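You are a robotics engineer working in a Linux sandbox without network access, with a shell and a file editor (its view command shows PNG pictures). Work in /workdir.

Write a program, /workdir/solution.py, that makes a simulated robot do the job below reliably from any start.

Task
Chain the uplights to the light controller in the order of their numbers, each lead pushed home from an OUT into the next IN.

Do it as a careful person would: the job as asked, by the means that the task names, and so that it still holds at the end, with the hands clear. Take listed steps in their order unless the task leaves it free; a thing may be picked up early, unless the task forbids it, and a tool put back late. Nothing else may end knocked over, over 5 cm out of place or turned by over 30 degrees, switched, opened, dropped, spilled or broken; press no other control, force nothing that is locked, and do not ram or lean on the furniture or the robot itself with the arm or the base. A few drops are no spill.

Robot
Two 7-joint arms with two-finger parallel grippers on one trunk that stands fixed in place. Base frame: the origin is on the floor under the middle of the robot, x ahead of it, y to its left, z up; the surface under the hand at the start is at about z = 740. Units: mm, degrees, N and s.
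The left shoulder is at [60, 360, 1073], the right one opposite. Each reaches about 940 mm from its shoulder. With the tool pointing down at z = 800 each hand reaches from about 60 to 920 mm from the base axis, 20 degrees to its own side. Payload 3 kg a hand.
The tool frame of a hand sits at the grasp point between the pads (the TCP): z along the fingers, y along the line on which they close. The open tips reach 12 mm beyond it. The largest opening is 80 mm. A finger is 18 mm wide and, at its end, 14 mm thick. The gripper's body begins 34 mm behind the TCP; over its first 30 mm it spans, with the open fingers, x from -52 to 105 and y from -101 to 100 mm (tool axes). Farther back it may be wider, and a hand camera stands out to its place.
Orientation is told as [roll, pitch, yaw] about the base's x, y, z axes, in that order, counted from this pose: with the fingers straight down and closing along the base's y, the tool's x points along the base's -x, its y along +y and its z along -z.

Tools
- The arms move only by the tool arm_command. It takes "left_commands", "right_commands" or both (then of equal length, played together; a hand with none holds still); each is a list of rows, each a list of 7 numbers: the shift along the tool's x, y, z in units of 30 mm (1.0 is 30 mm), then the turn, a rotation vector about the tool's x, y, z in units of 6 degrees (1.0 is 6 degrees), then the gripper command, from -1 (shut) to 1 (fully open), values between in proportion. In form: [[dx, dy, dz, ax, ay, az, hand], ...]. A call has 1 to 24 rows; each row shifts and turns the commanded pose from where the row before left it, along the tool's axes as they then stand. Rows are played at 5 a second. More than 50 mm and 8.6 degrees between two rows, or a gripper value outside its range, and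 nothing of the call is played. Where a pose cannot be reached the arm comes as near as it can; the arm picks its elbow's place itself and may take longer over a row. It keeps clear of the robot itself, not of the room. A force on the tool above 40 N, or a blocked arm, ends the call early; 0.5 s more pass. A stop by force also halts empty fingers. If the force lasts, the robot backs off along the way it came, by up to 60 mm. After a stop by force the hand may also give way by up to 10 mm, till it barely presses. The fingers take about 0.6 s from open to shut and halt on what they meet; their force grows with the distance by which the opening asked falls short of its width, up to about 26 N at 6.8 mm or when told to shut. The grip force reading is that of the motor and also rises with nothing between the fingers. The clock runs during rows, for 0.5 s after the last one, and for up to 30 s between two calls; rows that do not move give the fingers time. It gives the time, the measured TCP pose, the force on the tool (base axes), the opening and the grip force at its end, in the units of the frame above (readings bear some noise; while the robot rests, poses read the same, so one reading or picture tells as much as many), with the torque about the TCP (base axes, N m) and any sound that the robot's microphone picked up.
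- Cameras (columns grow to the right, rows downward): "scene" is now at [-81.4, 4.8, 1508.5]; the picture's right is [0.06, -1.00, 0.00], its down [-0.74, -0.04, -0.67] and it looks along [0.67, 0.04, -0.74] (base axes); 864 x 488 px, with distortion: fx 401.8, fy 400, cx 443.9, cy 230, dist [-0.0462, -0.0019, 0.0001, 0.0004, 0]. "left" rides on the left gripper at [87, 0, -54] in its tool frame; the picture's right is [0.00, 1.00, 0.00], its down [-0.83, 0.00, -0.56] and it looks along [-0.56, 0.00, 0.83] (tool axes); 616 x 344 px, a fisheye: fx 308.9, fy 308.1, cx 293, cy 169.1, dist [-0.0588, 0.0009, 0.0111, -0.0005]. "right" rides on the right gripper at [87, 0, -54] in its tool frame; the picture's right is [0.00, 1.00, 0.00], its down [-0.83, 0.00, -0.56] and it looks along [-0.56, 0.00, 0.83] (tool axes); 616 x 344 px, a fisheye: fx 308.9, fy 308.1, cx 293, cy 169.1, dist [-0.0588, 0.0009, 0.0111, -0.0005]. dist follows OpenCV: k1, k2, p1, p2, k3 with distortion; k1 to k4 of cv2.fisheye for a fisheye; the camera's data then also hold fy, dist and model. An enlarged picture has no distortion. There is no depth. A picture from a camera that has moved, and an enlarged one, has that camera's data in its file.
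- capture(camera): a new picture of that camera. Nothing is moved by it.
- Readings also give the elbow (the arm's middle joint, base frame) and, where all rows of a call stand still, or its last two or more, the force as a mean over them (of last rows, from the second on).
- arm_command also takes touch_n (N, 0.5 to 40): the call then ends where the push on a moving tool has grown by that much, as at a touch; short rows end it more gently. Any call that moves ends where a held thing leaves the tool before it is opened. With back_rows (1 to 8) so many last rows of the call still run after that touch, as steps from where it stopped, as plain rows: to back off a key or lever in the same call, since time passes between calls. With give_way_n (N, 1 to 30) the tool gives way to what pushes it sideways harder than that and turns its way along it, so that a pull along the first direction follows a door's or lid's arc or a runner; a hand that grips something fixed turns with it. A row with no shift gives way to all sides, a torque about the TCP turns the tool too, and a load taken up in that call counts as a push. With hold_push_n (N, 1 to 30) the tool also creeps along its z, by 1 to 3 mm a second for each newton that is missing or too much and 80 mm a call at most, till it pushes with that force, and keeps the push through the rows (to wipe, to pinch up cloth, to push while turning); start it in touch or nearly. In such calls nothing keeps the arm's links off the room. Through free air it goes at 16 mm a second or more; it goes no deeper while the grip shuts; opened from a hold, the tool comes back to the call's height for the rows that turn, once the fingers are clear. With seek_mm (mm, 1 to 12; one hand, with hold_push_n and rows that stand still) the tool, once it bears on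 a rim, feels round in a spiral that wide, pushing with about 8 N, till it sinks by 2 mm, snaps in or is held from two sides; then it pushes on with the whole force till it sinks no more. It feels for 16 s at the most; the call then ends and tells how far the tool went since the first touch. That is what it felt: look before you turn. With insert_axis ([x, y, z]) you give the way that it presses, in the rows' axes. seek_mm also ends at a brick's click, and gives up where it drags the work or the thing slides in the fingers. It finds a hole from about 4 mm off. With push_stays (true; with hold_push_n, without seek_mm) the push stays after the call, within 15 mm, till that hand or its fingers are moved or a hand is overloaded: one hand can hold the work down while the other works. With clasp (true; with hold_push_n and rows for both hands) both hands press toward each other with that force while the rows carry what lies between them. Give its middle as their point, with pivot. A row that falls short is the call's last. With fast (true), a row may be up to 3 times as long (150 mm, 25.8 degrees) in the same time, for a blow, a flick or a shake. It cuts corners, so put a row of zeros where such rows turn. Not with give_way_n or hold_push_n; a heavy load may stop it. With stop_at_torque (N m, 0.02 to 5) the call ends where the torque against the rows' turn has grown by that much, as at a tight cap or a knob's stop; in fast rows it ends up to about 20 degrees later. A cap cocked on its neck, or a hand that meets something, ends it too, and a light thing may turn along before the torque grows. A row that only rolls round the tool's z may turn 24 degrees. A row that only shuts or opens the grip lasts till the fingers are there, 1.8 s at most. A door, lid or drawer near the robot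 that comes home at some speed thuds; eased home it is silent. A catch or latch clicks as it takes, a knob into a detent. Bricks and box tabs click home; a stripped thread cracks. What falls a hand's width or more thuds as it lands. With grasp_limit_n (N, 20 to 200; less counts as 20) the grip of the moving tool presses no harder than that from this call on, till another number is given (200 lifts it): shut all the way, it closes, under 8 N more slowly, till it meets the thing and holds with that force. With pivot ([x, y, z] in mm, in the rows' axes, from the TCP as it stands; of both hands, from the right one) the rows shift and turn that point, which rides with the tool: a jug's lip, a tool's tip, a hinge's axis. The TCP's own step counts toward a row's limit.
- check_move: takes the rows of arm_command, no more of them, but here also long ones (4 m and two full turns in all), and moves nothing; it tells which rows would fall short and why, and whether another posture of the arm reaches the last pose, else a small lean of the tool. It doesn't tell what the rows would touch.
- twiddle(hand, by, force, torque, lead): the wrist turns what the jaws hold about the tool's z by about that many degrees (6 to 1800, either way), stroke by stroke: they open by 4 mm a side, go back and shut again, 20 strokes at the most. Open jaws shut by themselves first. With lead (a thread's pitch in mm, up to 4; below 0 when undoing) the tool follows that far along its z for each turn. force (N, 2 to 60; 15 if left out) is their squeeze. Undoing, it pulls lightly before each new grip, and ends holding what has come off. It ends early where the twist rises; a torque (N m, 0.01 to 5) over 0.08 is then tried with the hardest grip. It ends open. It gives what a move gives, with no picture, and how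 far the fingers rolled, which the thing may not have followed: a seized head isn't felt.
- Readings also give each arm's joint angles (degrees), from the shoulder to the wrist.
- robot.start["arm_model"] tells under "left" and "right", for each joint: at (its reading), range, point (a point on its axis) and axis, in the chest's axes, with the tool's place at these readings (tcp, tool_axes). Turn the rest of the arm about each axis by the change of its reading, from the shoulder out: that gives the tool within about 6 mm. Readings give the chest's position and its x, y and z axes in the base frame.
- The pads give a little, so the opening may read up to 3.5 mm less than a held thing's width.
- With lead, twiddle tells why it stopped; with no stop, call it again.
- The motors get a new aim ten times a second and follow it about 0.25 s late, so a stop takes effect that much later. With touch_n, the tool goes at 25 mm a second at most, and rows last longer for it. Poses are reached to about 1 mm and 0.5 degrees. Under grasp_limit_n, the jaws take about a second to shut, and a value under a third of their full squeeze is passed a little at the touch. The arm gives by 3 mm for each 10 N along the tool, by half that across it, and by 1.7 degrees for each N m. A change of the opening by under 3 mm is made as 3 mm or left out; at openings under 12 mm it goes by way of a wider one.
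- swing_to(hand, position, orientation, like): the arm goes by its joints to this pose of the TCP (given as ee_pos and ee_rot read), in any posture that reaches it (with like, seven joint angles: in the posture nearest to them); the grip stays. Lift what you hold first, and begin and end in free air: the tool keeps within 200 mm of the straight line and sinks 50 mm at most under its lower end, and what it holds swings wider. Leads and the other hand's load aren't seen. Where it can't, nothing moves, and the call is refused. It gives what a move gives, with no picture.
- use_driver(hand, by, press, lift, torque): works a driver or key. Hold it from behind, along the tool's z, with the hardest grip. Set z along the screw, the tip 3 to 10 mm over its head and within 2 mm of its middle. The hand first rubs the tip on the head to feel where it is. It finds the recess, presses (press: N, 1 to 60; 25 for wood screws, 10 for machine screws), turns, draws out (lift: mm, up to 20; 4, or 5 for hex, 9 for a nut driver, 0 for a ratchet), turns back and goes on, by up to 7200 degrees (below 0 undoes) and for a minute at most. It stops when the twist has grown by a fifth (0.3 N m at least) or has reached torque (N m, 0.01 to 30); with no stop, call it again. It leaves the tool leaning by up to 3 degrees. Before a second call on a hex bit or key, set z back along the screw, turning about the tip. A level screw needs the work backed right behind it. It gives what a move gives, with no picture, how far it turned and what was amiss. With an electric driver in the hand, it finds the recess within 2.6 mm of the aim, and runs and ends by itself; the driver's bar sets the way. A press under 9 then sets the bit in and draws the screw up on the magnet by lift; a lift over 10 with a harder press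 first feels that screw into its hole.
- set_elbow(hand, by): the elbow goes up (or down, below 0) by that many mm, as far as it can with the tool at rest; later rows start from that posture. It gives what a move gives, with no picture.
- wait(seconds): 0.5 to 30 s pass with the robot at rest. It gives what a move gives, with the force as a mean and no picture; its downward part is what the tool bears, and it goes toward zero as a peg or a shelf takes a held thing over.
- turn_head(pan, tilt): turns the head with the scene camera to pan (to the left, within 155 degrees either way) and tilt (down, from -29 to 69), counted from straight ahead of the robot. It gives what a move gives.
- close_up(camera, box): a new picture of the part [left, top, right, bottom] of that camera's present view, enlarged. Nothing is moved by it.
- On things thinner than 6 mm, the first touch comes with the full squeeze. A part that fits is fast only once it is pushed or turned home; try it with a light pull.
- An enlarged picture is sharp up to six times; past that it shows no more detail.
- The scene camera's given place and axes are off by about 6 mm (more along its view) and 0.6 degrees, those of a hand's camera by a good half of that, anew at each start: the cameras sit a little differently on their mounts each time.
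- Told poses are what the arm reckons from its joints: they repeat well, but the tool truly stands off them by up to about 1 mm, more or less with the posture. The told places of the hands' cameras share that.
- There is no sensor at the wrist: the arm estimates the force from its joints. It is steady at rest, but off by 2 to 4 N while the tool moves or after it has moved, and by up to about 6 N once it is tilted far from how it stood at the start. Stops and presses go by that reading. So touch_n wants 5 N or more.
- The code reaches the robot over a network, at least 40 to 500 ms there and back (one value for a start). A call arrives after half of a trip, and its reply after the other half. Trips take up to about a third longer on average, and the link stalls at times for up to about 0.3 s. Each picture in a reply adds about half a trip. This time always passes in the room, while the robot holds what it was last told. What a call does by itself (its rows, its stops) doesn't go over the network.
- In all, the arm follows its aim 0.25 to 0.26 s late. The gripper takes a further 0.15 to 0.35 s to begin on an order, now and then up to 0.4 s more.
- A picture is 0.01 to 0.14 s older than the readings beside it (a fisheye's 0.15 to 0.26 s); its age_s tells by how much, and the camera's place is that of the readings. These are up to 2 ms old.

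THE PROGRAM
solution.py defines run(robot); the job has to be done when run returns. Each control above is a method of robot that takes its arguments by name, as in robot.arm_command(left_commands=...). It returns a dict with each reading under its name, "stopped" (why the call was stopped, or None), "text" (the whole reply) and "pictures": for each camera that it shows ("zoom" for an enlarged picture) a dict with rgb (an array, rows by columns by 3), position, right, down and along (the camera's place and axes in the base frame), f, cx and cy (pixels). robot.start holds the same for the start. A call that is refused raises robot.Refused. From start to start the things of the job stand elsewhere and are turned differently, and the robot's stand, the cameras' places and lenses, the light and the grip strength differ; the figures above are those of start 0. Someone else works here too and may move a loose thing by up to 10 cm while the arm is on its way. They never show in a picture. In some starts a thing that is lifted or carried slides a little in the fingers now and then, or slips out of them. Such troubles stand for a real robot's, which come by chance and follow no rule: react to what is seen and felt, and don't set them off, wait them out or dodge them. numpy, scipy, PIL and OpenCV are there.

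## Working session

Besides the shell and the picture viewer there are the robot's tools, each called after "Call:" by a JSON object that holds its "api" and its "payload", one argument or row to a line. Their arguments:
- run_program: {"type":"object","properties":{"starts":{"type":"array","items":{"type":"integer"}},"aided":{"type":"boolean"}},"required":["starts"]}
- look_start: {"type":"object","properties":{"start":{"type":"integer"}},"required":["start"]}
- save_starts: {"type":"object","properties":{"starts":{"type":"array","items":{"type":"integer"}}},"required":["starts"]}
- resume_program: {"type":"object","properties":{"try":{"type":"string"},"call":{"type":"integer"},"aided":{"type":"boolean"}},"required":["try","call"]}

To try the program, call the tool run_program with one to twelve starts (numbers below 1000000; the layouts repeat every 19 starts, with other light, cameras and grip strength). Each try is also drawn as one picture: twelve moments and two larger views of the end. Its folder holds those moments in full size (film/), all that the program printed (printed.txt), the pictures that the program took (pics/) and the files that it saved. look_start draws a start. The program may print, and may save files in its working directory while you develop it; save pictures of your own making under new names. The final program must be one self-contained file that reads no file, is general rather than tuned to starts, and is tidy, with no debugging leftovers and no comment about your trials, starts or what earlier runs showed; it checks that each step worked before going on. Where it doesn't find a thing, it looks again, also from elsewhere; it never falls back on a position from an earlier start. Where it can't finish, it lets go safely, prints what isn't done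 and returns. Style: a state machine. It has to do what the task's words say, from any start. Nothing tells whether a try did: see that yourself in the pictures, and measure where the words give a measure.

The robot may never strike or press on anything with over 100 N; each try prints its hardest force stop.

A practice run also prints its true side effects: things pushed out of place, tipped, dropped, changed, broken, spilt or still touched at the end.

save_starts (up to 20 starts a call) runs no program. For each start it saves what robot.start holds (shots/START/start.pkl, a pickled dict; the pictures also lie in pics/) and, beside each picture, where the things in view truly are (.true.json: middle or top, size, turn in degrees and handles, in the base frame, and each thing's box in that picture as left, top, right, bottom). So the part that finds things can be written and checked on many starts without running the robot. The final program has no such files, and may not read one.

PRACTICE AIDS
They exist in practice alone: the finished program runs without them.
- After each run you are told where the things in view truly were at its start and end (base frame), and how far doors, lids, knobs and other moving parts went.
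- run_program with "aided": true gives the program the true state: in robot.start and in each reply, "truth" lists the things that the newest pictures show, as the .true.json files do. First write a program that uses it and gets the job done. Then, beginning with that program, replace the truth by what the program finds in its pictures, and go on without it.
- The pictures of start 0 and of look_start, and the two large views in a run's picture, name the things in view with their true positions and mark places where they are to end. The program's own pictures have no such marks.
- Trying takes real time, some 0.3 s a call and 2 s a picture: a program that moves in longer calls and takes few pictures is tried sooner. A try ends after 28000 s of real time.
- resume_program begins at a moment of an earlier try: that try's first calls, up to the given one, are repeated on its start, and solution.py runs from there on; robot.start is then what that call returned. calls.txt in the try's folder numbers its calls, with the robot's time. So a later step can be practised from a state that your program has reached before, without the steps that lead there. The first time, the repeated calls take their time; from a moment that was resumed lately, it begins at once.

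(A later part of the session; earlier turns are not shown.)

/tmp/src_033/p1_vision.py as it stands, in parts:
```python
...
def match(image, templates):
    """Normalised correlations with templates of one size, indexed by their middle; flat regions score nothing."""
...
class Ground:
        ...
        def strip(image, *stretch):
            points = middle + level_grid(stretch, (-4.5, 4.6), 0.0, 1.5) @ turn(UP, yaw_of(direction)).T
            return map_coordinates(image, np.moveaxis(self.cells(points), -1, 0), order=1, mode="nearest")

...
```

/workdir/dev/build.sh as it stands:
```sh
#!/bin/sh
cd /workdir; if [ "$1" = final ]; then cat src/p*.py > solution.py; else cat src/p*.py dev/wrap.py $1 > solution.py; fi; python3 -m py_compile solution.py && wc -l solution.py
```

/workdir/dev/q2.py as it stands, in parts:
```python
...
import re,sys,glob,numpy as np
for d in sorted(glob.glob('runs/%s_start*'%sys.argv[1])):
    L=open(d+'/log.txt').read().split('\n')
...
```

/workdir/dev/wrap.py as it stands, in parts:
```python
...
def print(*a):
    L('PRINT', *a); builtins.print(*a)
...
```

Call:
{"api": "run_program", "payload": {
  "starts": [733651,329469,35327,929447,288871,527229,367022,245709,503920,217736],
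  "aided": false
}}

```text
start 733651: the program ran to its end; ended at 670 s after 337 calls; force stops 0; side effects: none; picture: runs/033_start733651/film.png
truly, at the start (base frame, mm): red lead middle [477.0, 185.0, 743.0]; red plug middle [564.0, 324.0, 747.0], turned -72.0 degrees; red plug middle [630.0, 125.0, 747.0], turned -72.0 degrees; blue lead middle [476.0, -170.0, 744.0]; blue plug middle [614.0, -79.0, 747.0], turned -96.0 degrees; blue plug middle [591.0, -289.0, 748.0], turned -96.0 degrees; yellow lead middle [530.0, -350.0, 743.0]; yellow plug middle [683.0, -289.0, 747.0], turned -108.0 degrees; yellow plug middle [619.0, -489.0, 747.0], turned -108.0 degrees; light controller middle [786.0, 178.0, 785.0], turned -94.0 degrees; uplight middle [807.0, -1.0, 819.0], turned -87.0 degrees; uplight middle [850.0, -333.0, 819.0], turned -94.0 degrees; uplight middle [772.0, -153.0, 819.0], turned -99.0 degrees
truly, at the end (base frame, mm): red lead middle [592.0, 12.0, 766.0]; red plug middle [705.0, 138.0, 790.0], turned -93.0 degrees; red plug middle [709.0, -121.0, 790.0], turned -93.0 degrees; blue lead middle [598.0, -72.0, 762.0]; blue plug middle [735.0, 27.0, 790.0], turned -87.0 degrees; blue plug middle [706.0, -183.0, 790.0], turned -93.0 degrees; yellow lead middle [640.0, -177.0, 779.0]; yellow plug middle [781.0, -298.0, 790.0], turned 86.0 degrees; yellow plug middle [739.0, -35.0, 790.0], turned -87.0 degrees

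start 329469: the program ran to its end; ended at 447 s after 243 calls; force stops 1, the hardest at 40 N; side effects: none; picture: runs/033_start329469/film.png
truly, at the start (base frame, mm): red lead middle [453.0, 320.0, 743.0]; red plug middle [594.0, 405.0, 747.0], turned -99.0 degrees; red plug middle [562.0, 198.0, 747.0], turned -99.0 degrees; blue lead middle [426.0, -5.0, 743.0]; blue plug middle [535.0, 117.0, 747.0], turned -82.0 degrees; blue plug middle [566.0, -90.0, 747.0], turned -82.0 degrees; yellow lead middle [440.0, -256.0, 743.0]; yellow plug middle [583.0, -174.0, 747.0], turned -100.0 degrees; yellow plug middle [547.0, -381.0, 747.0], turned -100.0 degrees; uplight middle [705.0, -221.0, 819.0], turned -90.0 degrees; uplight middle [719.0, 101.0, 819.0], turned -90.0 degrees; light controller middle [740.0, 290.0, 785.0], turned -91.0 degrees; uplight middle [741.0, -48.0, 819.0], turned -95.0 degrees
truly, at the end (base frame, mm): red lead middle [550.0, 121.0, 771.0]; red plug middle [662.0, 247.0, 790.0], turned -91.0 degrees; red plug middle [675.0, -11.0, 790.0], turned -95.0 degrees; blue lead middle [534.0, 33.0, 763.0]; blue plug middle [649.0, 131.0, 790.0], turned -90.0 degrees; blue plug middle [668.0, -72.0, 790.0], turned -95.0 degrees; yellow lead middle [526.0, -59.0, 767.0]; yellow plug middle [650.0, 69.0, 790.0], turned -90.0 degrees; yellow plug middle [635.0, -190.0, 790.0], turned -90.0 degrees

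start 35327: the program ran to its end; ended at 452 s after 232 calls; force stops 0; side effects: none; picture: runs/033_start35327/film.png
truly, at the start (base frame, mm): red lead middle [403.0, 395.0, 737.0]; red plug middle [539.0, 485.0, 747.0], turned -96.0 degrees; red plug middle [516.0, 278.0, 747.0], turned -96.0 degrees; blue lead middle [470.0, 40.0, 744.0]; blue plug middle [590.0, 142.0, 747.0], turned -89.0 degrees; blue plug middle [605.0, -57.0, 747.0], turned -89.0 degrees; yellow lead middle [499.0, -52.0, 743.0]; yellow plug middle [597.0, 80.0, 747.0], turned -77.0 degrees; yellow plug middle [648.0, -124.0, 747.0], turned -78.0 degrees; uplight middle [774.0, 40.0, 819.0], turned -83.0 degrees; uplight middle [832.0, -142.0, 819.0], turned -113.0 degrees; uplight middle [756.0, 198.0, 819.0], turned -91.0 degrees; light controller middle [796.0, 374.0, 785.0], turned -83.0 degrees
truly, at the end (base frame, mm): red lead middle [595.0, 186.0, 771.0]; red plug middle [725.0, 320.0, 790.0], turned -83.0 degrees; red plug middle [701.0, 62.0, 790.0], turned -83.0 degrees; blue lead middle [579.0, 107.0, 763.0]; blue plug middle [686.0, 231.0, 790.0], turned -91.0 degrees; blue plug middle [708.0, 1.0, 790.0], turned -83.0 degrees; yellow lead middle [623.0, 33.0, 763.0]; yellow plug middle [686.0, 169.0, 790.0], turned -91.0 degrees; yellow plug middle [779.0, -104.0, 790.0], turned -102.0 degrees

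start 929447: the program ran to its end; ended at 547 s after 275 calls; force stops 1, the hardest at 40 N; side effects: none; picture: runs/033_start929447/film.png
truly, at the start (base frame, mm): red lead middle [453.0, 202.0, 743.0]; red plug middle [510.0, 356.0, 747.0], turned -60.0 degrees; red plug middle [615.0, 175.0, 747.0], turned -60.0 degrees; blue lead middle [451.0, -59.0, 743.0]; blue plug middle [548.0, 80.0, 747.0], turned -68.0 degrees; blue plug middle [594.0, -112.0, 747.0], turned -68.0 degrees; yellow lead middle [493.0, -252.0, 743.0]; yellow plug middle [642.0, -185.0, 747.0], turned -104.0 degrees; yellow plug middle [590.0, -386.0, 747.0], turned -106.0 degrees; uplight middle [749.0, -299.0, 819.0], turned -89.0 degrees; uplight middle [770.0, 35.0, 819.0], turned -88.0 degrees; uplight middle [811.0, -126.0, 819.0], turned -101.0 degrees; light controller middle [801.0, 236.0, 785.0], turned -86.0 degrees
truly, at the end (base frame, mm): red lead middle [618.0, 55.0, 774.0]; red plug middle [727.0, 186.0, 790.0], turned -86.0 degrees; red plug middle [749.0, -82.0, 790.0], turned -101.0 degrees; blue lead middle [594.0, -47.0, 763.0]; blue plug middle [705.0, 52.0, 790.0], turned -80.0 degrees; blue plug middle [735.0, -142.0, 790.0], turned -101.0 degrees; yellow lead middle [582.0, -134.0, 765.0]; yellow plug middle [716.0, -9.0, 790.0], turned -80.0 degrees; yellow plug middle [689.0, -259.0, 790.0], turned -95.0 degrees

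start 288871: the program ran to its end; ended at 498 s after 249 calls; force stops 0; side effects: none; picture: runs/033_start288871/film.png
truly, at the start (base frame, mm): red lead middle [504.0, 437.0, 743.0]; red plug middle [654.0, 503.0, 747.0], turned -106.0 degrees; red plug middle [597.0, 301.0, 747.0], turned -106.0 degrees; blue lead middle [468.0, 124.0, 743.0]; blue plug middle [590.0, 235.0, 747.0], turned -87.0 degrees; blue plug middle [599.0, 25.0, 747.0], turned -87.0 degrees; yellow lead middle [454.0, -137.0, 743.0]; yellow plug middle [604.0, -69.0, 747.0], turned -105.0 degrees; yellow plug middle [549.0, -271.0, 747.0], turned -105.0 degrees; light controller middle [730.0, 359.0, 785.0], turned -84.0 degrees; uplight middle [754.0, 186.0, 819.0], turned -88.0 degrees; uplight middle [736.0, -161.0, 819.0], turned -107.0 degrees
truly, at the end (base frame, mm): red lead middle [556.0, 175.0, 769.0]; red plug middle [692.0, 62.0, 790.0], turned -87.0 degrees; red plug middle [659.0, 306.0, 790.0], turned 96.0 degrees; blue lead middle [568.0, 103.0, 764.0]; blue plug middle [684.0, 215.0, 790.0], turned -88.0 degrees; blue plug middle [695.0, 0.0, 790.0], turned -87.0 degrees; yellow lead middle [562.0, 34.0, 772.0]; yellow plug middle [686.0, 154.0, 790.0], turned -89.0 degrees; yellow plug middle [678.0, -111.0, 790.0], turned -107.0 degrees

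start 527229: the program ran to its end; ended at 484 s after 249 calls; force stops 0; side effects: none; picture: runs/033_start527229/film.png
truly, at the start (base frame, mm): red lead middle [523.0, 240.0, 743.0]; red plug middle [623.0, 371.0, 747.0], turned -77.0 degrees; red plug middle [670.0, 167.0, 747.0], turned -77.0 degrees; blue lead middle [542.0, -37.0, 743.0]; blue plug middle [618.0, 109.0, 747.0], turned -67.0 degrees; blue plug middle [699.0, -85.0, 747.0], turned -67.0 degrees; yellow lead middle [507.0, -265.0, 743.0]; yellow plug middle [646.0, -176.0, 747.0], turned -97.0 degrees; yellow plug middle [620.0, -385.0, 747.0], turned -97.0 degrees; uplight middle [810.0, -281.0, 819.0], turned -91.0 degrees
truly, at the end (base frame, mm): red lead middle [655.0, 65.0, 768.0]; red plug middle [762.0, 209.0, 790.0], turned -84.0 degrees; red plug middle [774.0, -76.0, 790.0], turned -96.0 degrees; blue lead middle [653.0, -13.0, 764.0]; blue plug middle [777.0, 86.0, 790.0], turned -99.0 degrees; blue plug middle [768.0, -138.0, 790.0], turned -95.0 degrees; yellow lead middle [642.0, -103.0, 768.0]; yellow plug middle [767.0, 25.0, 790.0], turned -99.0 degrees; yellow plug middle [739.0, -250.0, 790.0], turned -91.0 degrees

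start 367022: the program ran to its end; ended at 463 s after 228 calls; force stops 0; side effects: none; picture: runs/033_start367022/film.png
truly, at the start (base frame, mm): red lead middle [411.0, 326.0, 743.0]; red plug middle [486.0, 473.0, 747.0], turned -67.0 degrees; red plug middle [568.0, 280.0, 747.0], turned -67.0 degrees; blue lead middle [446.0, 91.0, 743.0]; blue plug middle [561.0, 209.0, 747.0], turned -84.0 degrees; blue plug middle [583.0, 0.0, 747.0], turned -84.0 degrees; yellow lead middle [432.0, -233.0, 743.0]; yellow plug middle [512.0, -89.0, 747.0], turned -69.0 degrees; yellow plug middle [588.0, -285.0, 747.0], turned -69.0 degrees; uplight middle [747.0, -197.0, 819.0], turned -103.0 degrees; uplight middle [731.0, -11.0, 819.0], turned -102.0 degrees; uplight middle [737.0, 163.0, 819.0], turned -80.0 degrees; light controller middle [727.0, 349.0, 785.0], turned -95.0 degrees
truly, at the end (base frame, mm): red lead middle [544.0, 182.0, 770.0]; red plug middle [646.0, 311.0, 790.0], turned -95.0 degrees; red plug middle [669.0, 34.0, 790.0], turned -102.0 degrees; blue lead middle [535.0, 82.0, 763.0]; blue plug middle [663.0, 181.0, 790.0], turned -80.0 degrees; blue plug middle [657.0, -27.0, 790.0], turned -102.0 degrees; yellow lead middle [559.0, -17.0, 770.0]; yellow plug middle [674.0, 120.0, 790.0], turned -80.0 degrees; yellow plug middle [685.0, -151.0, 790.0], turned -102.0 degrees

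start 245709: the program ran to its end; ended at 548 s after 271 calls; force stops 0; side effects: none; picture: runs/033_start245709/film.png
truly, at the start (base frame, mm): red lead middle [599.0, 282.0, 743.0]; red plug middle [753.0, 338.0, 747.0], turned -110.0 degrees; red plug middle [682.0, 141.0, 747.0], turned -110.0 degrees; blue lead middle [495.0, -200.0, 743.0]; blue plug middle [622.0, -95.0, 747.0], turned -90.0 degrees; blue plug middle [622.0, -305.0, 747.0], turned -90.0 degrees; yellow lead middle [410.0, -218.0, 738.0]; yellow plug middle [560.0, -153.0, 748.0], turned -106.0 degrees; yellow plug middle [502.0, -352.0, 747.0], turned -105.0 degrees; light controller middle [807.0, 195.0, 785.0], turned -89.0 degrees; uplight middle [803.0, 9.0, 819.0], turned -82.0 degrees
truly, at the end (base frame, mm): red lead middle [613.0, 23.0, 768.0]; red plug middle [731.0, 149.0, 790.0], turned -89.0 degrees; red plug middle [731.0, -107.0, 790.0], turned -109.0 degrees; blue lead middle [595.0, -52.0, 763.0]; blue plug middle [729.0, 31.0, 790.0], turned -83.0 degrees; blue plug middle [711.0, -165.0, 790.0], turned -110.0 degrees; yellow lead middle [617.0, -172.0, 772.0]; yellow plug middle [738.0, -31.0, 790.0], turned -83.0 degrees; yellow plug middle [731.0, -306.0, 790.0], turned -93.0 degrees

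start 503920: the program ran to its end; ended at 606 s after 276 calls; force stops 0; side effects: none; picture: runs/033_start503920/film.png
truly, at the start (base frame, mm): red lead middle [490.0, 171.0, 744.0]; red plug middle [641.0, 233.0, 747.0], turned -108.0 degrees; red plug middle [579.0, 33.0, 748.0], turned -107.0 degrees; blue lead middle [525.0, -13.0, 743.0]; blue plug middle [638.0, 107.0, 747.0], turned -83.0 degrees; blue plug middle [664.0, -101.0, 747.0], turned -83.0 degrees; yellow lead middle [536.0, -282.0, 743.0]; yellow plug middle [667.0, -183.0, 747.0], turned -92.0 degrees; yellow plug middle [658.0, -392.0, 747.0], turned -92.0 degrees; uplight middle [821.0, 43.0, 819.0], turned -93.0 degrees; light controller middle [849.0, 236.0, 785.0], turned -84.0 degrees; uplight middle [727.0, -275.0, 819.0], turned -92.0 degrees
truly, at the end (base frame, mm): red lead middle [653.0, 49.0, 770.0]; red plug middle [776.0, 184.0, 790.0], turned -84.0 degrees; red plug middle [766.0, -85.0, 790.0], turned -95.0 degrees; blue lead middle [636.0, -31.0, 764.0]; blue plug middle [753.0, 77.0, 790.0], turned -93.0 degrees; blue plug middle [761.0, -147.0, 790.0], turned -95.0 degrees; yellow lead middle [593.0, -99.0, 765.0]; yellow plug middle [750.0, 15.0, 790.0], turned -92.0 degrees; yellow plug middle [659.0, -241.0, 790.0], turned -92.0 degrees

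start 217736: the program ran to its end; ended at 542 s after 283 calls; force stops 0; side effects: none; picture: runs/033_start217736/film.png
truly, at the start (base frame, mm): red lead middle [518.0, 259.0, 743.0]; red plug middle [596.0, 403.0, 747.0], turned -68.0 degrees; red plug middle [674.0, 208.0, 747.0], turned -68.0 degrees; blue lead middle [509.0, 17.0, 743.0]; blue plug middle [638.0, 113.0, 747.0], turned -94.0 degrees; blue plug middle [632.0, -103.0, 747.0], turned -98.0 degrees; yellow lead middle [564.0, -188.0, 744.0]; yellow plug middle [630.0, -28.0, 747.0], turned -59.0 degrees; yellow plug middle [720.0, -228.0, 747.0], turned -61.0 degrees; light controller middle [833.0, 271.0, 785.0], turned -94.0 degrees; uplight middle [858.0, 91.0, 819.0], turned -95.0 degrees
truly, at the end (base frame, mm): red lead middle [638.0, 107.0, 764.0]; red plug middle [753.0, 232.0, 790.0], turned -94.0 degrees; red plug middle [751.0, -29.0, 790.0], turned -93.0 degrees; blue lead middle [650.0, 32.0, 763.0]; blue plug middle [792.0, 128.0, 790.0], turned -95.0 degrees; blue plug middle [747.0, -91.0, 790.0], turned -92.0 degrees; yellow lead middle [695.0, -65.0, 779.0]; yellow plug middle [786.0, 67.0, 790.0], turned -95.0 degrees; yellow plug middle [835.0, -215.0, 790.0], turned -106.0 degrees
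```

```bash
cd /workdir && for d in runs/033_*; do echo $d; cat $d/printed.txt; done; head -5 runs/033_start329469/calls.txt; grep -n -i 'stop\|force' runs/033_start329469/calls.txt | head; ls runs/033_start329469 runs/033_start329469/pics | head -80
```

```text
runs/033_start217736
runs/033_start245709
runs/033_start288871
runs/033_start329469
runs/033_start35327
runs/033_start367022
runs/033_start503920
runs/033_start527229
runs/033_start733651
runs/033_start929447
1 2.2 s swing_to
2 3.7 s swing_to
3 4.7 s turn_head
4 4.8 s capture
5 7.3 s close_up
runs/033_start329469:
calls.txt
film
film.png
pics
printed.txt
solution.py

runs/033_start329469/pics:
000_left.json
000_left.png
000_right.json
000_right.png
000_scene.json
000_scene.png
004_scene.json
004_scene.png
005_zoom.json
005_zoom.png
009_zoom.json
009_zoom.png
012_zoom.json
012_zoom.png
016_zoom.json
016_zoom.png
019_zoom.json
019_zoom.png
026_zoom.json
026_zoom.png
029_zoom.json
029_zoom.png
033_zoom.json
033_zoom.png
036_zoom.json
036_zoom.png
040_zoom.json
040_zoom.png
041_zoom.json
041_zoom.png
046_zoom.json
046_zoom.png
057_zoom.json
057_zoom.png
079_zoom.json
079_zoom.png
080_zoom.json
080_zoom.png
085_zoom.json
085_zoom.png
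095_zoom.json
095_zoom.png
115_zoom.json
115_zoom.png
116_zoom.json
116_zoom.png
120_zoom.json
120_zoom.png
135_zoom.json
135_zoom.png
136_zoom.json
136_zoom.png
139_zoom.json
139_zoom.png
149_zoom.json
149_zoom.png
172_zoom.json
172_zoom.png
173_zoom.json
173_zoom.png
177_zoom.json
177_zoom.png
186_zoom.json
186_zoom.png
218_zoom.json
218_zoom.png
219_zoom.json
219_zoom.png
222_zoom.json
222_zoom.png
232_zoom.json
```

```bash
cd /workdir && for r in 033_start329469 033_start929447; do python3 - $r <<'E'
import sys
L=[l.split() for l in open('runs/%s/calls.txt'%sys.argv[1])]
out=[];pt=0
for l in L:
    t=float(l[1]); k={'arm_command':'a','swing_to':'S','close_up':'Z','capture':'C','turn_head':'H'}.get(l[3],l[3])
    out.append(('\n%s:'%l[0] if k in 'C' else '')+('[%s]'%l[0] if k=='Z' else '')+k+'%.1f'%(t-pt)); pt=t
print(' '.join(out))
E
done; cat dev/mkres2.py
```

```text
S2.2 S1.5 H1.0 
4:C0.1 [5]Z2.5 a4.7 a0.9 [8]Z0.1 a2.7 a0.9 [11]Z0.1 a1.9 a0.9 [14]Z0.1 a2.7 a0.9 [17]Z0.1 a6.3 S2.3 a3.1 a1.0 [22]Z0.0 a2.7 a0.9 [25]Z0.1 a2.0 a1.0 [28]Z0.1 a2.6 a1.0 [31]Z0.0 a6.2 S2.3 [34]Z0.2 [35]Z2.8 S8.1 a0.9 [38]Z0.1 a3.3 a0.9 a0.8 a1.5 a1.0 a1.6 a1.3 a1.0 [47]Z0.1 a4.4 a0.9 a0.8 a2.5 a2.2 a2.4 a2.1 a2.2 a2.2 a2.1 a2.2 a2.2 a1.5 a2.2 a0.9 S3.9 [64]Z0.0 [65]Z2.0 S6.5 a0.9 [68]Z0.1 a3.2 a0.9 a0.8 a1.6 a1.1 a1.6 a1.5 a1.0 [77]Z0.0 a4.0 a0.9 a0.9 a3.1 a2.2 a2.2 a2.1 a2.2 a2.2 a2.2 a2.2 a1.8 a2.1 a1.0 S4.4 [93]Z0.0 [94]Z1.9 S6.2 a1.0 [97]Z0.0 a3.1 a1.1 a0.7 a1.6 a1.2 a1.5 a2.6 a2.1 a1.0 a2.6 a0.9 S4.8 [110]Z0.0 [111]Z1.6 S5.3 a1.0 [114]Z0.1 a3.0 a0.9 a0.8 a1.5 a1.2 a1.6 a1.5 a1.0 [123]Z0.1 a4.1 a0.9 a1.6 a0.7 a0.8 a2.8 a2.2 a2.2 a2.1 a2.2 a2.2 a2.1 a2.2 a2.1 a2.0 a0.9 a2.2 a1.0 S3.1 [143]Z0.0 [144]Z2.1 S6.5 a1.0 [147]Z0.1 a3.3 a1.0 a0.7 a1.6 a1.1 a1.6 a1.2 a0.9 [156]Z0.1 a3.1 a1.0 a0.7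 a1.6 a0.7 a0.8 a2.2 a2.2 a2.1 a2.2 a2.1 a2.2 a2.2 a2.1 a2.4 a2.4 a2.3 a2.4 a2.2 a2.2 a2.2 a2.2 a2.1 a1.6 a2.2 a0.9 S3.6 [184]Z0.1 [185]Z2.1 S6.6 a0.9 [188]Z0.1 a3.1 a0.9 a0.8 a1.6 a1.1 a1.6 a2.8 a0.9 [197]Z0.1 a3.6 a1.0 a2.9 a2.2 a2.3 a2.2 a2.2 a2.1 a2.2 a2.1 a2.2 a2.0 a2.2 a1.1 S3.1 [213]Z0.0 [214]Z2.3 S7.3 a0.9 [217]Z0.1 a3.4 a1.0 a0.7 a1.6 a1.3 a1.6 a3.2 a0.9 [226]Z0.1 a4.0 a1.0 a0.7 a2.6 a2.1 a2.4 a2.2 a2.3 a2.2 a2.1 a2.2 a1.6 a2.2 a1.1 S3.6 [242]Z0.0 [243]Z1.5
S2.1 S1.7 H1.1 
4:C0.1 [5]Z2.8 a5.8 a1.0 [8]Z0.0 a2.7 a1.0 [11]Z0.0 a1.9 a1.0 [14]Z0.0 a2.7 a0.9 [17]Z0.1 a6.4 S2.2 a3.0 a0.9 [22]Z0.1 a2.6 a1.0 [25]Z0.1 a2.0 a0.9 [28]Z0.1 a2.7 a1.0 [31]Z0.0 a6.5 S2.3 [34]Z0.1 [35]Z2.8 S14.9 a2.0 a1.7 a2.7 a1.1 a1.2 a2.1 a1.0 S3.9 [45]Z0.0 [46]Z2.4 S11.8 a2.2 a1.8 a2.6 a1.2 a1.1 a2.2 a1.0 S2.8 [56]Z0.1 [57]Z2.6 S13.7 a2.0 a1.7 a2.6 a1.1 a1.2 a2.1 a1.0 S3.5 [67]Z0.1 [68]Z1.9 [69]Z2.0 S3.0 a1.0 [72]Z0.0 S4.1 a2.8 a1.0 a1.5 a1.0 a1.5 a1.8 a2.1 a1.0 a2.5 a1.0 S4.4 [85]Z0.1 [86]Z1.9 S6.2 a1.0 [89]Z0.0 a3.3 a0.9 a0.8 a1.5 a1.2 a1.6 a1.7 a1.0 [98]Z0.0 a3.2 a1.1 a2.9 a2.2 a2.2 a2.2 a2.1 a2.3 a2.2 a2.3 a2.0 a2.2 a0.9 S3.5 [113]Z0.0 [114]Z1.5 S5.8 a0.9 [117]Z0.1 a3.1 a1.0 a1.5 a1.2 a1.5 a2.4 a1.0 [125]Z0.0 a3.9 a1.0 a1.0 a2.8 a2.2 a2.2 a2.1 a2.3 a2.2 a2.1 a2.2 a2.1 a1.6 a2.2 a0.9 S3.3 [142]Z0.1 [143]Z2.2 S6.6 a0.9 [146]Z0.1 a2.9 a1.0 a0.7 a1.6 a1.1 a1.6 a3.2 a0.9 [155]Z0.1 a6.4 a0.9 a0.8 a2.9 a2.2 a2.1 a2.1 a2.2 a2.2 a2.1 a2.2 a2.1 a2.2 a2.2 a2.1 a2.2 a2.1 a2.2 a2.2 a1.3 a2.2 a1.0 S3.3 [179]Z0.1 [180]Z2.2 S6.5 a1.0 [183]Z0.1 a3.3 a0.9 a1.6 a1.1 a1.6 a1.5 a1.0 [191]Z0.1 a3.8 a0.9 a0.8 a2.9 a2.2 a2.2 a2.1 a2.2 a2.1 a2.2 a2.2 a2.2 a2.4 a2.1 a1.4 a2.2 a0.9 S3.1 [210]Z0.1 [211]Z2.2 S7.0 a0.9 [214]Z0.1 a3.2 a1.0 a0.7 a1.6 a1.1 a1.6 a2.4 a0.9 [223]Z0.1 a3.7 a0.9 a0.8 a2.8 a2.3 a2.2 a2.2 a2.1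 a2.2 a2.1 a2.2 a2.1 a2.2 a1.4 a2.3 a1.0 S3.5 [241]Z0.1 [242]Z1.6 S5.4 a0.9 [245]Z0.1 a3.1 a1.0 a0.7 a1.7 a1.2 a2.9 a2.8 a0.9 [254]Z0.1 a3.6 a1.0 a0.8 a2.5 a2.2 a2.1 a2.2 a2.1 a2.2 a2.1 a2.2 a2.2 a2.1 a2.2 a2.1 a1.8 a2.2 a1.0 S2.9 [274]Z0.1 [275]Z2.6
# mkres2.py "SNAPPED" : dev build that resumes at a survey of a final-build try (calibrates anew)
import sys,pickle,os
m=pickle.load(open('shots/0/start.pkl','rb'))['arm_model']
open('dev/res.py','w').write('''
def run(robot):
    t = time.time(); r = _Robot(robot); st = dict(robot.wait(seconds=0.5)); st.setdefault('arm_model', %r)
    st['pictures'] = {h: robot.capture(camera=h)['pictures'][h] for h in HANDS}; r.start = st
    j = Job(r); j.snapped = set(%s); j.clearings = [0, 1, 2]
    for a in j.arms: a.asked = a.opening
    try: j.run()
    except Exception: L(traceback.format_exc()); raise
    L('real', time.time() - t)
'''%(m,sys.argv[1]))
os.system('dev/build.sh dev/res.py')
```

```bash
cd /workdir && grep -l 'above 40\|40 N\|force on the tool \(rose\|was\)' runs/0[23]*/log.txt; grep -h '   !' runs/027_start43/log.txt | cut -c1-200 | grep -v 'snap\|as was asked'; grep -n -B22 -A3 '40 N' runs/027_start43/log.txt | cut -c1-170 | head -60
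```

```text
runs/021_start6/log.txt
runs/022_start34/log.txt
runs/023_start53/log.txt
runs/024_start29/log.txt
runs/025_start38/log.txt
runs/027_start43/log.txt
runs/027_start63/log.txt
runs/028_start2/log.txt
runs/028_start6/log.txt
   ! arm_command #39 stopped in row 13 (right hand): the force on the tool passed its limit at 40 N (the readings are from after the stop); the commanded pose is now the measured one None
86-   locate_device uplight [ 688.0 -299.7  738.7] 1.07 share 1.00 moved [-1.0 -1.9  1.8] 0.01 score 0.79 
87-   locate_device uplight [ 693.8 -298.0  734.5] 4.62 share 0.35 moved [-3.4 -2.2  0.6] 3.57 score 0.79 
88-   locate_device uplight [ 707.7 -292.2  731.3] -0.70 share 0.28 moved [2.2 1.5 0.6] -1.76 score 0.79 
89-   calibrate_hand [-0.18, 0.61, -1.21, -0.04, -0.08, -0.02] [ 687.0 -298.9  740.0] 0.96 0.96 
90-   swing right [ 380.0 -340.0 1200.0] J [2, -43, 1, 138, 1, 85, 3] off [1] dt 2.40
91-   calibrate_head [5.87, 5.67, -5.97, 0.04, 0.4, -0.05] 1.00
92-== survey #33 t 58.10
93-   view 11
94-   view 12
95-   devices 0:[730, 231] 3.8 () 1:[749, -113] -11.2 () 2:[707, 33] 2.5 () 3:[687, -299] 1.1 ()
96-   edge [414.2 -39.9 740.1] wall -626.89 plugged []
97-   loose red [518.8 359.1 747.3] 30.00 0.96 
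98-   loose red [624.8 179.1 747.3] 30.00 0.96 
99-   loose yellow [ 652.4 -187.0  747.3] -15.00 0.91 
100-   loose yellow [ 600.4 -387.0  747.3] -15.00 0.89 
101-   loose blue [ 603.8 -108.8  747.3] 22.50 0.97 
102-   loose blue [557.8  83.2 747.3] 22.50 0.97 
103-== plan #35 t 58.10
104-   posture R 19.49 3 cpu 0.89
105-   nudge for (1, 'IN') 2 [708.7 -12.3 792.1] [28.0  1.2  0.0] moved 23.40 to [729.5  33.3 740.1] 9.15 right cpu 8.06
106-== make_room #35 t 58.10
107-   swing right [ 645.5  -14.4 1010.0] J [101, 60, -82, 109, 66, 46, -6] off [3, 159, 65] dt 16.20
108:   ! arm_command #39 stopped in row 13 (right hand): the force on the tool passed its limit at 40 N (the readings are from after the stop); the commanded pose is now 
109-== let_go #40 t 82.50
110-== survey #42 t 86.00
111-   swing right [ 380.0 -340.0 1200.0] J [1, -44, 2, 139, 1, 85, 2] off [0] dt 3.80
```

```bash
cd /workdir && python3 - <<'E'
import glob,re
import numpy as np
rows=[]
for f in sorted(glob.glob('runs/02[578]_*/log.txt')+glob.glob('runs/032_*/log.txt')):
    cur=None
    for l in open(f):
        if l.startswith('== '):
            if cur and cur['F']: rows.append(cur)
            cur=dict(f=f[5:-8],head=l.strip()[:70],F=[]) if l.startswith('== push') else None
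        elif cur is not None:
            m=re.match(r'\s+#(\d+) d (\S+) off \[(.*?)\] F \[(.*?)\]',l)
            if m: cur['F'].append([float(m[2])]+list(map(float,m[3].split()))+list(map(float,m[4].split())))
print(len(rows))
mx=[max(np.linalg.norm(np.array(r['F'])[:,3:],axis=1)) for r in rows]
print(np.percentile(mx,[10,50,75,90,95,99,100]).round(1))
n=[len(r['F']) for r in rows]; print(np.percentile(n,[10,50,75,90,95,99,100]))
for i in np.argsort(mx)[::-1][:12]:
    r=rows[i]; F=np.array(r['F']); k=np.linalg.norm(F[:,3:],axis=1).argmax()
    print(r['f'],r['head'][8:60],len(F),F[k], 'last',F[-1][0])
E
```

```text
272
[ 8.4 10.9 12.5 13.6 15.  17.  21.7]
[ 6.1   8.   10.   12.9  15.   17.29 19.  ]
032_start126 #133 t 279.70 right (1, 'IN') red J [54, 57, -34, 92 16 [18.57  0.7   0.2  20.5   2.5  -6.8 ] last 28.97
025_start49 #231 t 535.20 right (3, 'IN') yellow J [40, 56, -34, 17 [20.31  0.3   0.5  17.7   1.2  -6.5 ] last 28.75
028_start7 #123 t 201.90 left (0, 'OUT') red J [-106, -54, 120, 16 [31.87 -0.7  -0.2  12.4  11.1  -4.2 ] last 34.73
025_start39 #114 t 238.80 left (0, 'OUT') red J [71, 59, -49, 10 19 [22.9 -0.7  0.8 16.2 -0.6 -5. ] last 34.69
027_start63 #134 t 309.40 left (0, 'OUT') red J [-131, -53, 127, 11 [20.84 -1.1  -0.   15.3   1.9  -3.4 ] last 31.13
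025_start47 #189 t 395.00 right (3, 'IN') yellow J [95, 72, -66, 10 [19.05 -0.   -0.1  15.   -0.9  -4.4 ] last 30.35
025_start72 #193 t 417.80 right (1, 'OUT') blue J [65, 57, -40,  12 [20.34  0.5   0.1  14.4   4.1  -4.3 ] last 32.26
032_start140 #168 t 379.50 right (2, 'OUT') yellow J [87, 62, -49 16 [20.82  0.7   0.2  14.2   3.9  -4.7 ] last 34.09
032_start127 #142 t 280.80 left (1, 'IN') red J [82, 66, -55, 105 16 [25.38 -0.1   0.6  12.1  -3.8  -8.7 ] last 30.15
032_start140 #220 t 503.20 right (3, 'IN') yellow J [57, 59, -54, 13 [21.79  0.5   0.4  13.1  -2.3  -7.7 ] last 31.25
027_start63 #228 t 524.40 right (3, 'IN') yellow J [48, 52, -31, 12 [19.36  1.5   0.5  14.4  -0.3  -4.7 ] last 29.52
025_start46 #181 t 368.40 right (3, 'IN') yellow J [69, 70, -58, 12 [18.97  1.4   0.6  13.8   1.1  -6.1 ] last 28.91
```

```bash
cd /workdir && for d in 023_start53 024_start29 025_start38 027_start43 027_start63 028_start2 028_start6; do echo "--- $d"; awk '/^== /{s=$0} /passed its limit/{print s; print substr($0,1,130)}' runs/$d/log.txt | cut -c1-150; done; grep -A12 'make_room' runs/027_start43/log.txt | grep -v 'loose\|view' | cut -c1-200 | head -50
```

```text
--- 023_start53
== make_room #39 t 61.90
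   ! arm_command #43 stopped in row 14 (right hand): the force on the tool passed its limit at 40 N (the readings are from after t
== push #220 t 435.90 left (2, 'OUT') yellow J [-20, 66, 42, 93, -70, 6, 61] op 13.40
   ! arm_command #228 stopped in row 7 (left hand): the force on the tool passed its limit at 40 N (the readings are from after th
== push #242 t 481.90 left (2, 'OUT') yellow J [58, 63, -45, 90, 107, 39, -45] op 13.70
   ! arm_command #243 stopped in row 7 (left hand): the force on the tool passed its limit at 40 N (the readings are from after th
== push #256 t 511.60 left (2, 'OUT') yellow J [58, 63, -45, 90, 107, 38, -45] op 13.70
   ! arm_command #258 stopped in row 6 (left hand): the force on the tool passed its limit at 40 N (the readings are from after th
--- 024_start29
== push #111 t 213.00 right (1, 'IN') red J [64, 56, -36, 98, 27, 16, 29] op 13.50
   ! arm_command #126 stopped in row 5 (right hand): the force on the tool passed its limit at 40 N (the readings are from after t
--- 025_start38
--- 027_start43
== make_room #35 t 58.10
   ! arm_command #39 stopped in row 13 (right hand): the force on the tool passed its limit at 40 N (the readings are from after t
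--- 027_start63
--- 028_start2
--- 028_start6
== make_room #35 t 55.00
   ! arm_command #39 stopped in row 13 (right hand): the force on the tool passed its limit at 40 N (the readings are from after t
== make_room #35 t 58.10
   swing right [ 645.5  -14.4 1010.0] J [101, 60, -82, 109, 66, 46, -6] off [3, 159, 65] dt 16.20
   ! arm_command #39 stopped in row 13 (right hand): the force on the tool passed its limit at 40 N (the readings are from after the stop); the commanded pose is now the measured one None
== let_go #40 t 82.50
== survey #42 t 86.00
   swing right [ 380.0 -340.0 1200.0] J [1, -44, 2, 139, 1, 85, 2] off [0] dt 3.80
   devices 0:[730, 231] 3.8 () 1:[749, -113] -11.2 () 2:[718, 26] 8.8 () 3:[687, -299] 1.1 ()
   edge [413.1 -41.6 740.0] wall -626.89 plugged []
--
== make_room #46 t 90.90
   swing right [ 662.4  -26.0 1010.0] J [95, 50, -74, 108, 59, 39, -12] off [3, 140] dt 13.60
   ! arm_command #50 stopped in row 11 (right hand): the force on the tool changed by as much as was asked; the commanded pose now lies on the row's line, as far along as the tool got None
== let_go #51 t 112.80
== survey #53 t 116.30
   swing right [ 380.0 -340.0 1200.0] J [1, -44, 2, 139, 1, 85, 2] off [0] dt 3.40
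   devices 0:[730, 231] 3.8 () 1:[749, -113] -11.2 () 2:[726, 19] 14.6 () 3:[687, -299] 1.1 ()
   edge [414.9 -35.4 740.1] wall -626.89 plugged []
```

```bash
cd /workdir && cat > dev/ends.py <<'E'
# ends.py RUNNO : last scene close-up of each try, as one picture
import sys,glob,cv2,numpy as np
ims=[]
for d in sorted(glob.glob('runs/%s_start*'%sys.argv[1])):
    f=sorted(glob.glob(d+'/pics/*_zoom.png'))[-1]
    im=cv2.resize(cv2.imread(f),(640,360),interpolation=cv2.INTER_AREA)
    cv2.putText(im,d.split('start')[1],(5,22),0,0.7,(0,255,255),2); ims.append(im)
while len(ims)%3: ims.append(ims[0]*0)
cv2.imwrite('v/a.png',np.vstack([np.hstack(ims[i:i+3]) for i in range(0,len(ims),3)]))
E
python3 dev/ends.py 033; sed -n 96,211p src/p2_fit.py; cat src/p4_bench.py
```

```text
def locate_device(view, device, reach, from_above):
    """The device as it lies best on the edges near its supposed place, and the share that agree.

    A view from the front tells little about its turn, which is then kept nearly as it is."""
    shifts = level_grid((-reach, reach + 0.1), (-reach, reach + 0.1), 0.0, 1.0).reshape(-1, 1, 3)
    best = (-np.inf, device)
    for yaw in (0.0, -4.0, 4.0) if from_above else (0.0,):
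        edges = device_edges(device.moved([0.0, 0.0, 0.0, yaw]), from_above)[::2]
        bright, dark = (sample(view.bright, view.project(shifts + edges[:, 0] + side * edges[:, 2]))
                        for side in (1, -1))
        scores = np.clip(bright - dark, -10.0, 40.0).mean(axis=1)
        if scores.max() > best[0]:
            best = (scores.max(), device.moved([*shifts[scores.argmax(), 0], yaw]))
    rough, slack = best[1], np.array([3.0, 3.0, 0.2, 3.0] if from_above else [3.0, 3.0, 1.0, 0.15])
    change, agree = fit_edges(lambda change: [(view, view.bright, device_edges(rough.moved(change), from_above))],
                              slack, (2.5, 1.5, 1.0), 12.0)
    return rough.moved(change), float(agree.mean())


def locate_freely(view, uplight):
    """An uplight as it lies in a view whose camera may stand off in any direction, also in height."""
    found = find_again(view, uplight)
    sight = unit(found.world(np.mean(LEDS, axis=0)) - view.eye)
    choices = [locate_device(view, found.moved([*(farther * sight), 0.0]), 3.0, True)
               for farther in np.arange(-36.0, 28.0, 9.0)]
    return max(choices, key=lambda choice: choice[1])[0]


def calibrate_hand(views, device):
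    """A hand camera's error on its mount, the pose of the uplight that it saw, and the share that agree."""
    def model(change):
        edges = device_edges(device.moved(change[6:10]), True)
        return [(view.remount(change[:6], shift), view.bright, edges)
                for view, shift in zip(views, change[10:].reshape(-1, 3))]

    pixels = drawn([(view, None, device_edges(locate_freely(view, device), True)) for view in views])
    slack = np.array([3.0] * 3 + [0.35] * 3 + [25.0, 25.0, 0.3, 3.0] + [0.4] * 3 * len(views))
    rough = least_squares(lambda change: np.append((drawn(model(change)) - pixels)[::8] / 4.0, change / slack),
                          np.zeros(len(slack)), x_scale=slack).x
    change, agree = fit_edges(model, slack, (5.0, 3.0, 1.5, 1.0), 12.0, start=rough)
    return change[:6], device.moved(change[6:10]), float(agree.mean())


def calibrate_head(view, seen, measured):
    """The scene camera's error, from devices as its view had them and as the hands measured them."""
    slack = np.array([6.0, 6.0, 12.0, 0.6, 0.6, 0.6])
    pixels = view.project(np.concatenate([device_edges(device, True)[::8, 0] for device in seen]))
    edges = np.concatenate([device_edges(device, True) for device in measured])
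    points = np.concatenate([device_edges(device, True)[::8, 0] for device in measured])
    rough = least_squares(lambda mount: np.append(view.remount(mount).project(points) - pixels, mount / slack),
                          np.zeros(6), x_scale=slack).x
    change, agree = fit_edges(lambda change: [(view.remount(rough + change), view.bright, edges)],
                              slack / 2, (3.0, 1.5), 12.0, 0.6)
    return rough + change, float(agree.mean())


def barrel_edges(plug, eye):
    """The outline of a plug's barrel and of the foot of its boot, seen from eye, in the plug's frame."""
    x, y, z = np.eye(3)
    eye = (eye - plug.front) @ plug.frame
    middle, parts = -BARREL / 2 * x, []
    for cap in (x, -x):
        rim = circle_edges(middle + (BARREL / 2 - ROUNDING) * cap, y, z, BARREL_RADIUS - ROUNDING, 1.0, 48)
        sight = unit(eye - rim[:, 0])
        on_side, on_cap = (sight * rim[:, 2]).sum(axis=1, keepdims=True), sight @ cap[:, None]
        outward = unit(np.abs(on_cap) * rim[:, 2] + np.abs(on_side) * cap)
        rim[:, 0], rim[:, 2] = rim[:, 0] + ROUNDING * outward, -outward
        parts.append(rim[(on_side * np.sign(on_cap))[:, 0] < 0.0])
    toward = unit(eye * [0.0, 1.0, 1.0])
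    if abs(unit(eye - middle)[0]) < 0.9:
        parts += [line_edges(BARREL_RADIUS * side - 2.0 * x, BARREL_RADIUS * side - (BARREL - 2.0) * x, -side, 16)
                  for side in (np.cross(toward, x), np.cross(x, toward))]
    else:
        foot = circle_edges(-BARREL * x, y, z, BOOT_RADIUS, 1.0, 36)
        parts.append(foot[foot[:, 2] @ toward > -0.2])
    return np.concatenate(parts)


def hue_image(view, colour):
    """How strongly each pixel shows a lead's colour."""
    hue = np.cos(np.radians(HUES[colour] - np.array([0.0, 120.0, 240.0])))
    return np.maximum(cv2.GaussianBlur(view.rgb, (0, 0), 1.0) / view.tint @ hue, 0.0)


def between_fingers(edges):
    return edges[np.abs(edges[:, 0, 1]) < BARREL_RADIUS - 1.2]


def fit_plug(view, plug, slack, reaches, choose=np.asarray):
    """The plug as it lies best on its barrel's outline, or on a chosen part of it, and the share that agrees.

    slack holds the shifts along, across and up, then pitch and yaw."""
    image, edges = hue_image(view, plug.colour), choose(barrel_edges(plug, view.eye))

    def model(change):
        moved = plug.moved(change)
        return [(view, image, placed(edges, moved.front, moved.frame))]

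    change, agree = fit_edges(model, np.array(slack), reaches, 12.0, 1.5)
    return plug.moved(change), float(agree.mean())


def fit_held(view, plug):
    """The plug between the fingers, which may have slid or tipped, and the share of its outline that agrees."""
    image, alongs, choices = hue_image(view, plug.colour), np.arange(-12.0, 13.0, 4.0), []
    for up, pitch in itertools.product(np.arange(-12.0, 14.0, 0.8), np.arange(-20.0, 21.0, 4.0)):
        rough = plug.moved([0.0, 0.0, up, pitch, 0.0])
        edges = placed(between_fingers(barrel_edges(rough, view.eye)), rough.front, rough.frame)
        points = edges[:, 0] + np.outer(alongs, rough.axis)[:, None]
        inside, outside = (sample(image, view.project(points + side * edges[:, 2])) for side in (0.9, -0.9))
        scores = np.clip(inside - outside, -20.0, 40.0).mean(axis=1)
        choices.append((scores.max(), rough.moved([alongs[scores.argmax()], 0.0, 0.0, 0.0, 0.0])))
    fits = [fit_plug(view, rough, (2.0, 2.0, 2.0, 3.0, 0.5), (3.0, 1.5, 0.8), between_fingers)
            for rough in (plug, max(choices, key=lambda choice: choice[0])[1])]
    return fits[1] if fits[1][1] > fits[0][1] + 0.05 else fits[0]


# ---------------------------------------------------------------- what is on the table
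# A socket is told by its device's number (0 for the controller) and its port.

CHAIN = [((number, "OUT"), (number + 1, "IN")) for number in range(3)]
SOCKETS = [(number, port) for number in range(4) for port in PORTS["uplight" if number else "controller"]]


def numbered(view, devices):
    """The devices in the order of the chain, by the numbers on their labels."""
    uplights = [device for device in devices if device.kind == "uplight"]
    scores = [digit_scores(view, device) for device in uplights]
    ranked = sorted(((sum(score[number] for score, number in zip(scores, order)), order)
                     for order in itertools.permutations(DIGITS)), reverse=True)
    if ranked[0][0] - ranked[1][0] < 0.1:
        raise Setback("the numbers on the uplights can't be read")
    for device, number in zip(uplights, ranked[0][1]):
        device.number = number
    return sorted(devices, key=lambda device: device.number)


def table_edge(view, devices):
    """A point of the table's front edge and the direction from it into the table."""
    middle = np.mean([device.origin for device in devices], axis=0)
    grid, choices = level_grid((-500.0, -120.0), (-300.0, 300.0), 0.0, 4.0), []
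    for yaw in np.arange(-25.0, 26.0, 1.5):
        profile = np.median(view.flat(grid @ turn(UP, yaw).T + middle).max(axis=2), axis=1)
        rise = profile[2:] - profile[:-2]
        choices.append((rise.max(), yaw, grid[rise.argmax() + 1, 0, 0]))
    _, yaw, offset = max(choices)
    return middle + offset * heading(yaw), heading(yaw)


class Wall:
    """What stands beyond the table's right end."""

    def __init__(self, view, devices, edge):
        first = min(device.origin[1] for device in devices) - 130.0
        grid = level_grid((edge[0] + 30.0, edge[0] + 280.0), (first - 350.0, first), TABLE, 4.0)
        profile = np.median(view.flat(grid).max(axis=2), axis=0)
        self.y = float(grid[0, (profile[2:] - profile[:-2]).argmax() + 1, 1])

    def distance(self, points):
        return points[..., 1] - self.y + 10.0


def plug_in(view, device, port):
    """The plug that sticks in a socket, if there is one."""
    local = level_grid((-90.0, 30.0), (-36.0, 36.1), 0.0, 1.0) + [0.0, PORTS[device.kind][port], SOCKET_HEIGHT]
    image = view.flat(device.world(local)) / view.tint
    rows = slice(90 - 44, 90 - 11)
    choices = []
    for colour in HUES:
        scores = cv2.filter2D(colourfulness(image, colour), -1, barrel_filter(0.0, 1.0))[rows, 32:41].max(axis=1)
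        near_best = scores > scores.max() - 0.03
        choices.append((float(scores.max()), colour, float(local[rows, 0, 0][near_best].mean()) + BARREL / 2))
    score, colour, front = max(choices)
    if score < 0.45:
        return None
    rough = Plug(colour, device.socket(port) + (front - 4.0) * device.inward, device.inward)
    return fit_plug(view, rough, (4.0, 0.7, 0.7, 0.3, 0.3), (4.0, 2.0, 1.5))[0]


class Bench:
    """The devices, the plugs and the cords as the scene camera shows them."""

    def __init__(self, head, direction, area):
        self.look = functools.partial(head.look, direction)
        wide = self.look(area)
        rough = [device for kind, count in (("controller", 1), ("uplight", 3))
                 for device in find_devices(wide, kind, count)]
        if len(rough) < 4:
            raise Setback("not all devices are in view")
        self.close = self.look(np.concatenate([corners(device.middle, 90.0) for device in rough]))
        located, shares = zip(*[locate_device(self.close, device, 8.0, True) for device in rough])
        if min(shares) < 0.3:
            raise Setback("not all devices can be made out")
        self.devices = numbered(self.close, located)
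        self.edge, self.inward = table_edge(wide, self.devices)
        self.wall = Wall(wide, self.devices, self.edge)
        found = {(number, port): plug_in(self.close, self.devices[number], port) for number, port in SOCKETS}
        self.plugged = {socket: plug for socket, plug in found.items() if plug}
        origins = np.array([device.origin for device in self.devices])
        low, high = origins.min(axis=0) - [380.0, 350.0, 0.0], origins.max(axis=0) + [140.0, 350.0, 0.0]
        self.area = np.concatenate([corners((low + high) / 2, (high - low) / 2), origins + [140.0, 0.0, 180.0]])
        self.ground = Ground(wide, (low[0], high[0]), (low[1], high[1]), self.devices, 2.0)
        self.cords, self.loose = self.ground.points(), {colour: [] for colour in HUES}
        self.add_plugs(self.ground)

    def add_plugs(self, ground):
        """Takes note of the loose plugs that a ground shows, as far as they are still missing."""
        for colour in HUES:
            for plug in ground.plugs(colour):
                known = any(other.distance(plug.middle) < 5.0 for other in self.loose[colour])
                if colour in self.missing and self.margin(plug.middle) > 0.0 and not known:
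                    self.loose[colour].append(plug)

    @property
    def missing(self):
        """The colours of the leads of which a plug wasn't found."""
        return [colour for colour in HUES if len(self.plugs(colour)) < 2]

    @property
    def obstacles(self):
        return self.devices + list(self.plugged.values()) + [self.wall]

    def anchored(self, colour):
        return [plug for plug in self.plugged.values() if plug.colour == colour]

    def plugs(self, colour):
        return self.loose[colour] + self.anchored(colour)

    def margin(self, points):
        """How far points lie from the table's front edge."""
        return (points - self.edge) @ self.inward

    def seat(self, socket):
        """A plug as it would sit in the socket."""
        device = self.devices[socket[0]]
        return Plug(None, device.socket(socket[1]), device.inward)

    def gap(self, socket):
        """By how much the plug in a socket stands out."""
        seat = self.seat(socket)
        return float((seat.front - self.plugged[socket].front) @ seat.axis)

    def behind(self, points):
        """The ground between these points and the devices."""
        return (points[:, None] + np.outer(np.arange(0.0, 280.0, 20.0), self.inward)).reshape(-1, 3)

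    def lies_under(self, colour, other):
        """Whether a lead's cord passes under that of another, which then parts it in the picture."""
        plugs = [plug.middle for plug in self.loose[colour] + self.loose[other]]
        lower, upper = (cord[apart(cord, plugs) > 24.0] for cord in (self.cords[colour], self.cords[other]))
        gaps = apart(lower, upper)
        if gaps.min(initial=99.0) > 10.0:
            return False
        crossing = lower[gaps.argmin()]
        ground = Ground(self.look(corners(crossing, 50.0)), *square(crossing, 28.0), [], 0.8)
        return ground.pieces(colour) > ground.pieces(other)
```

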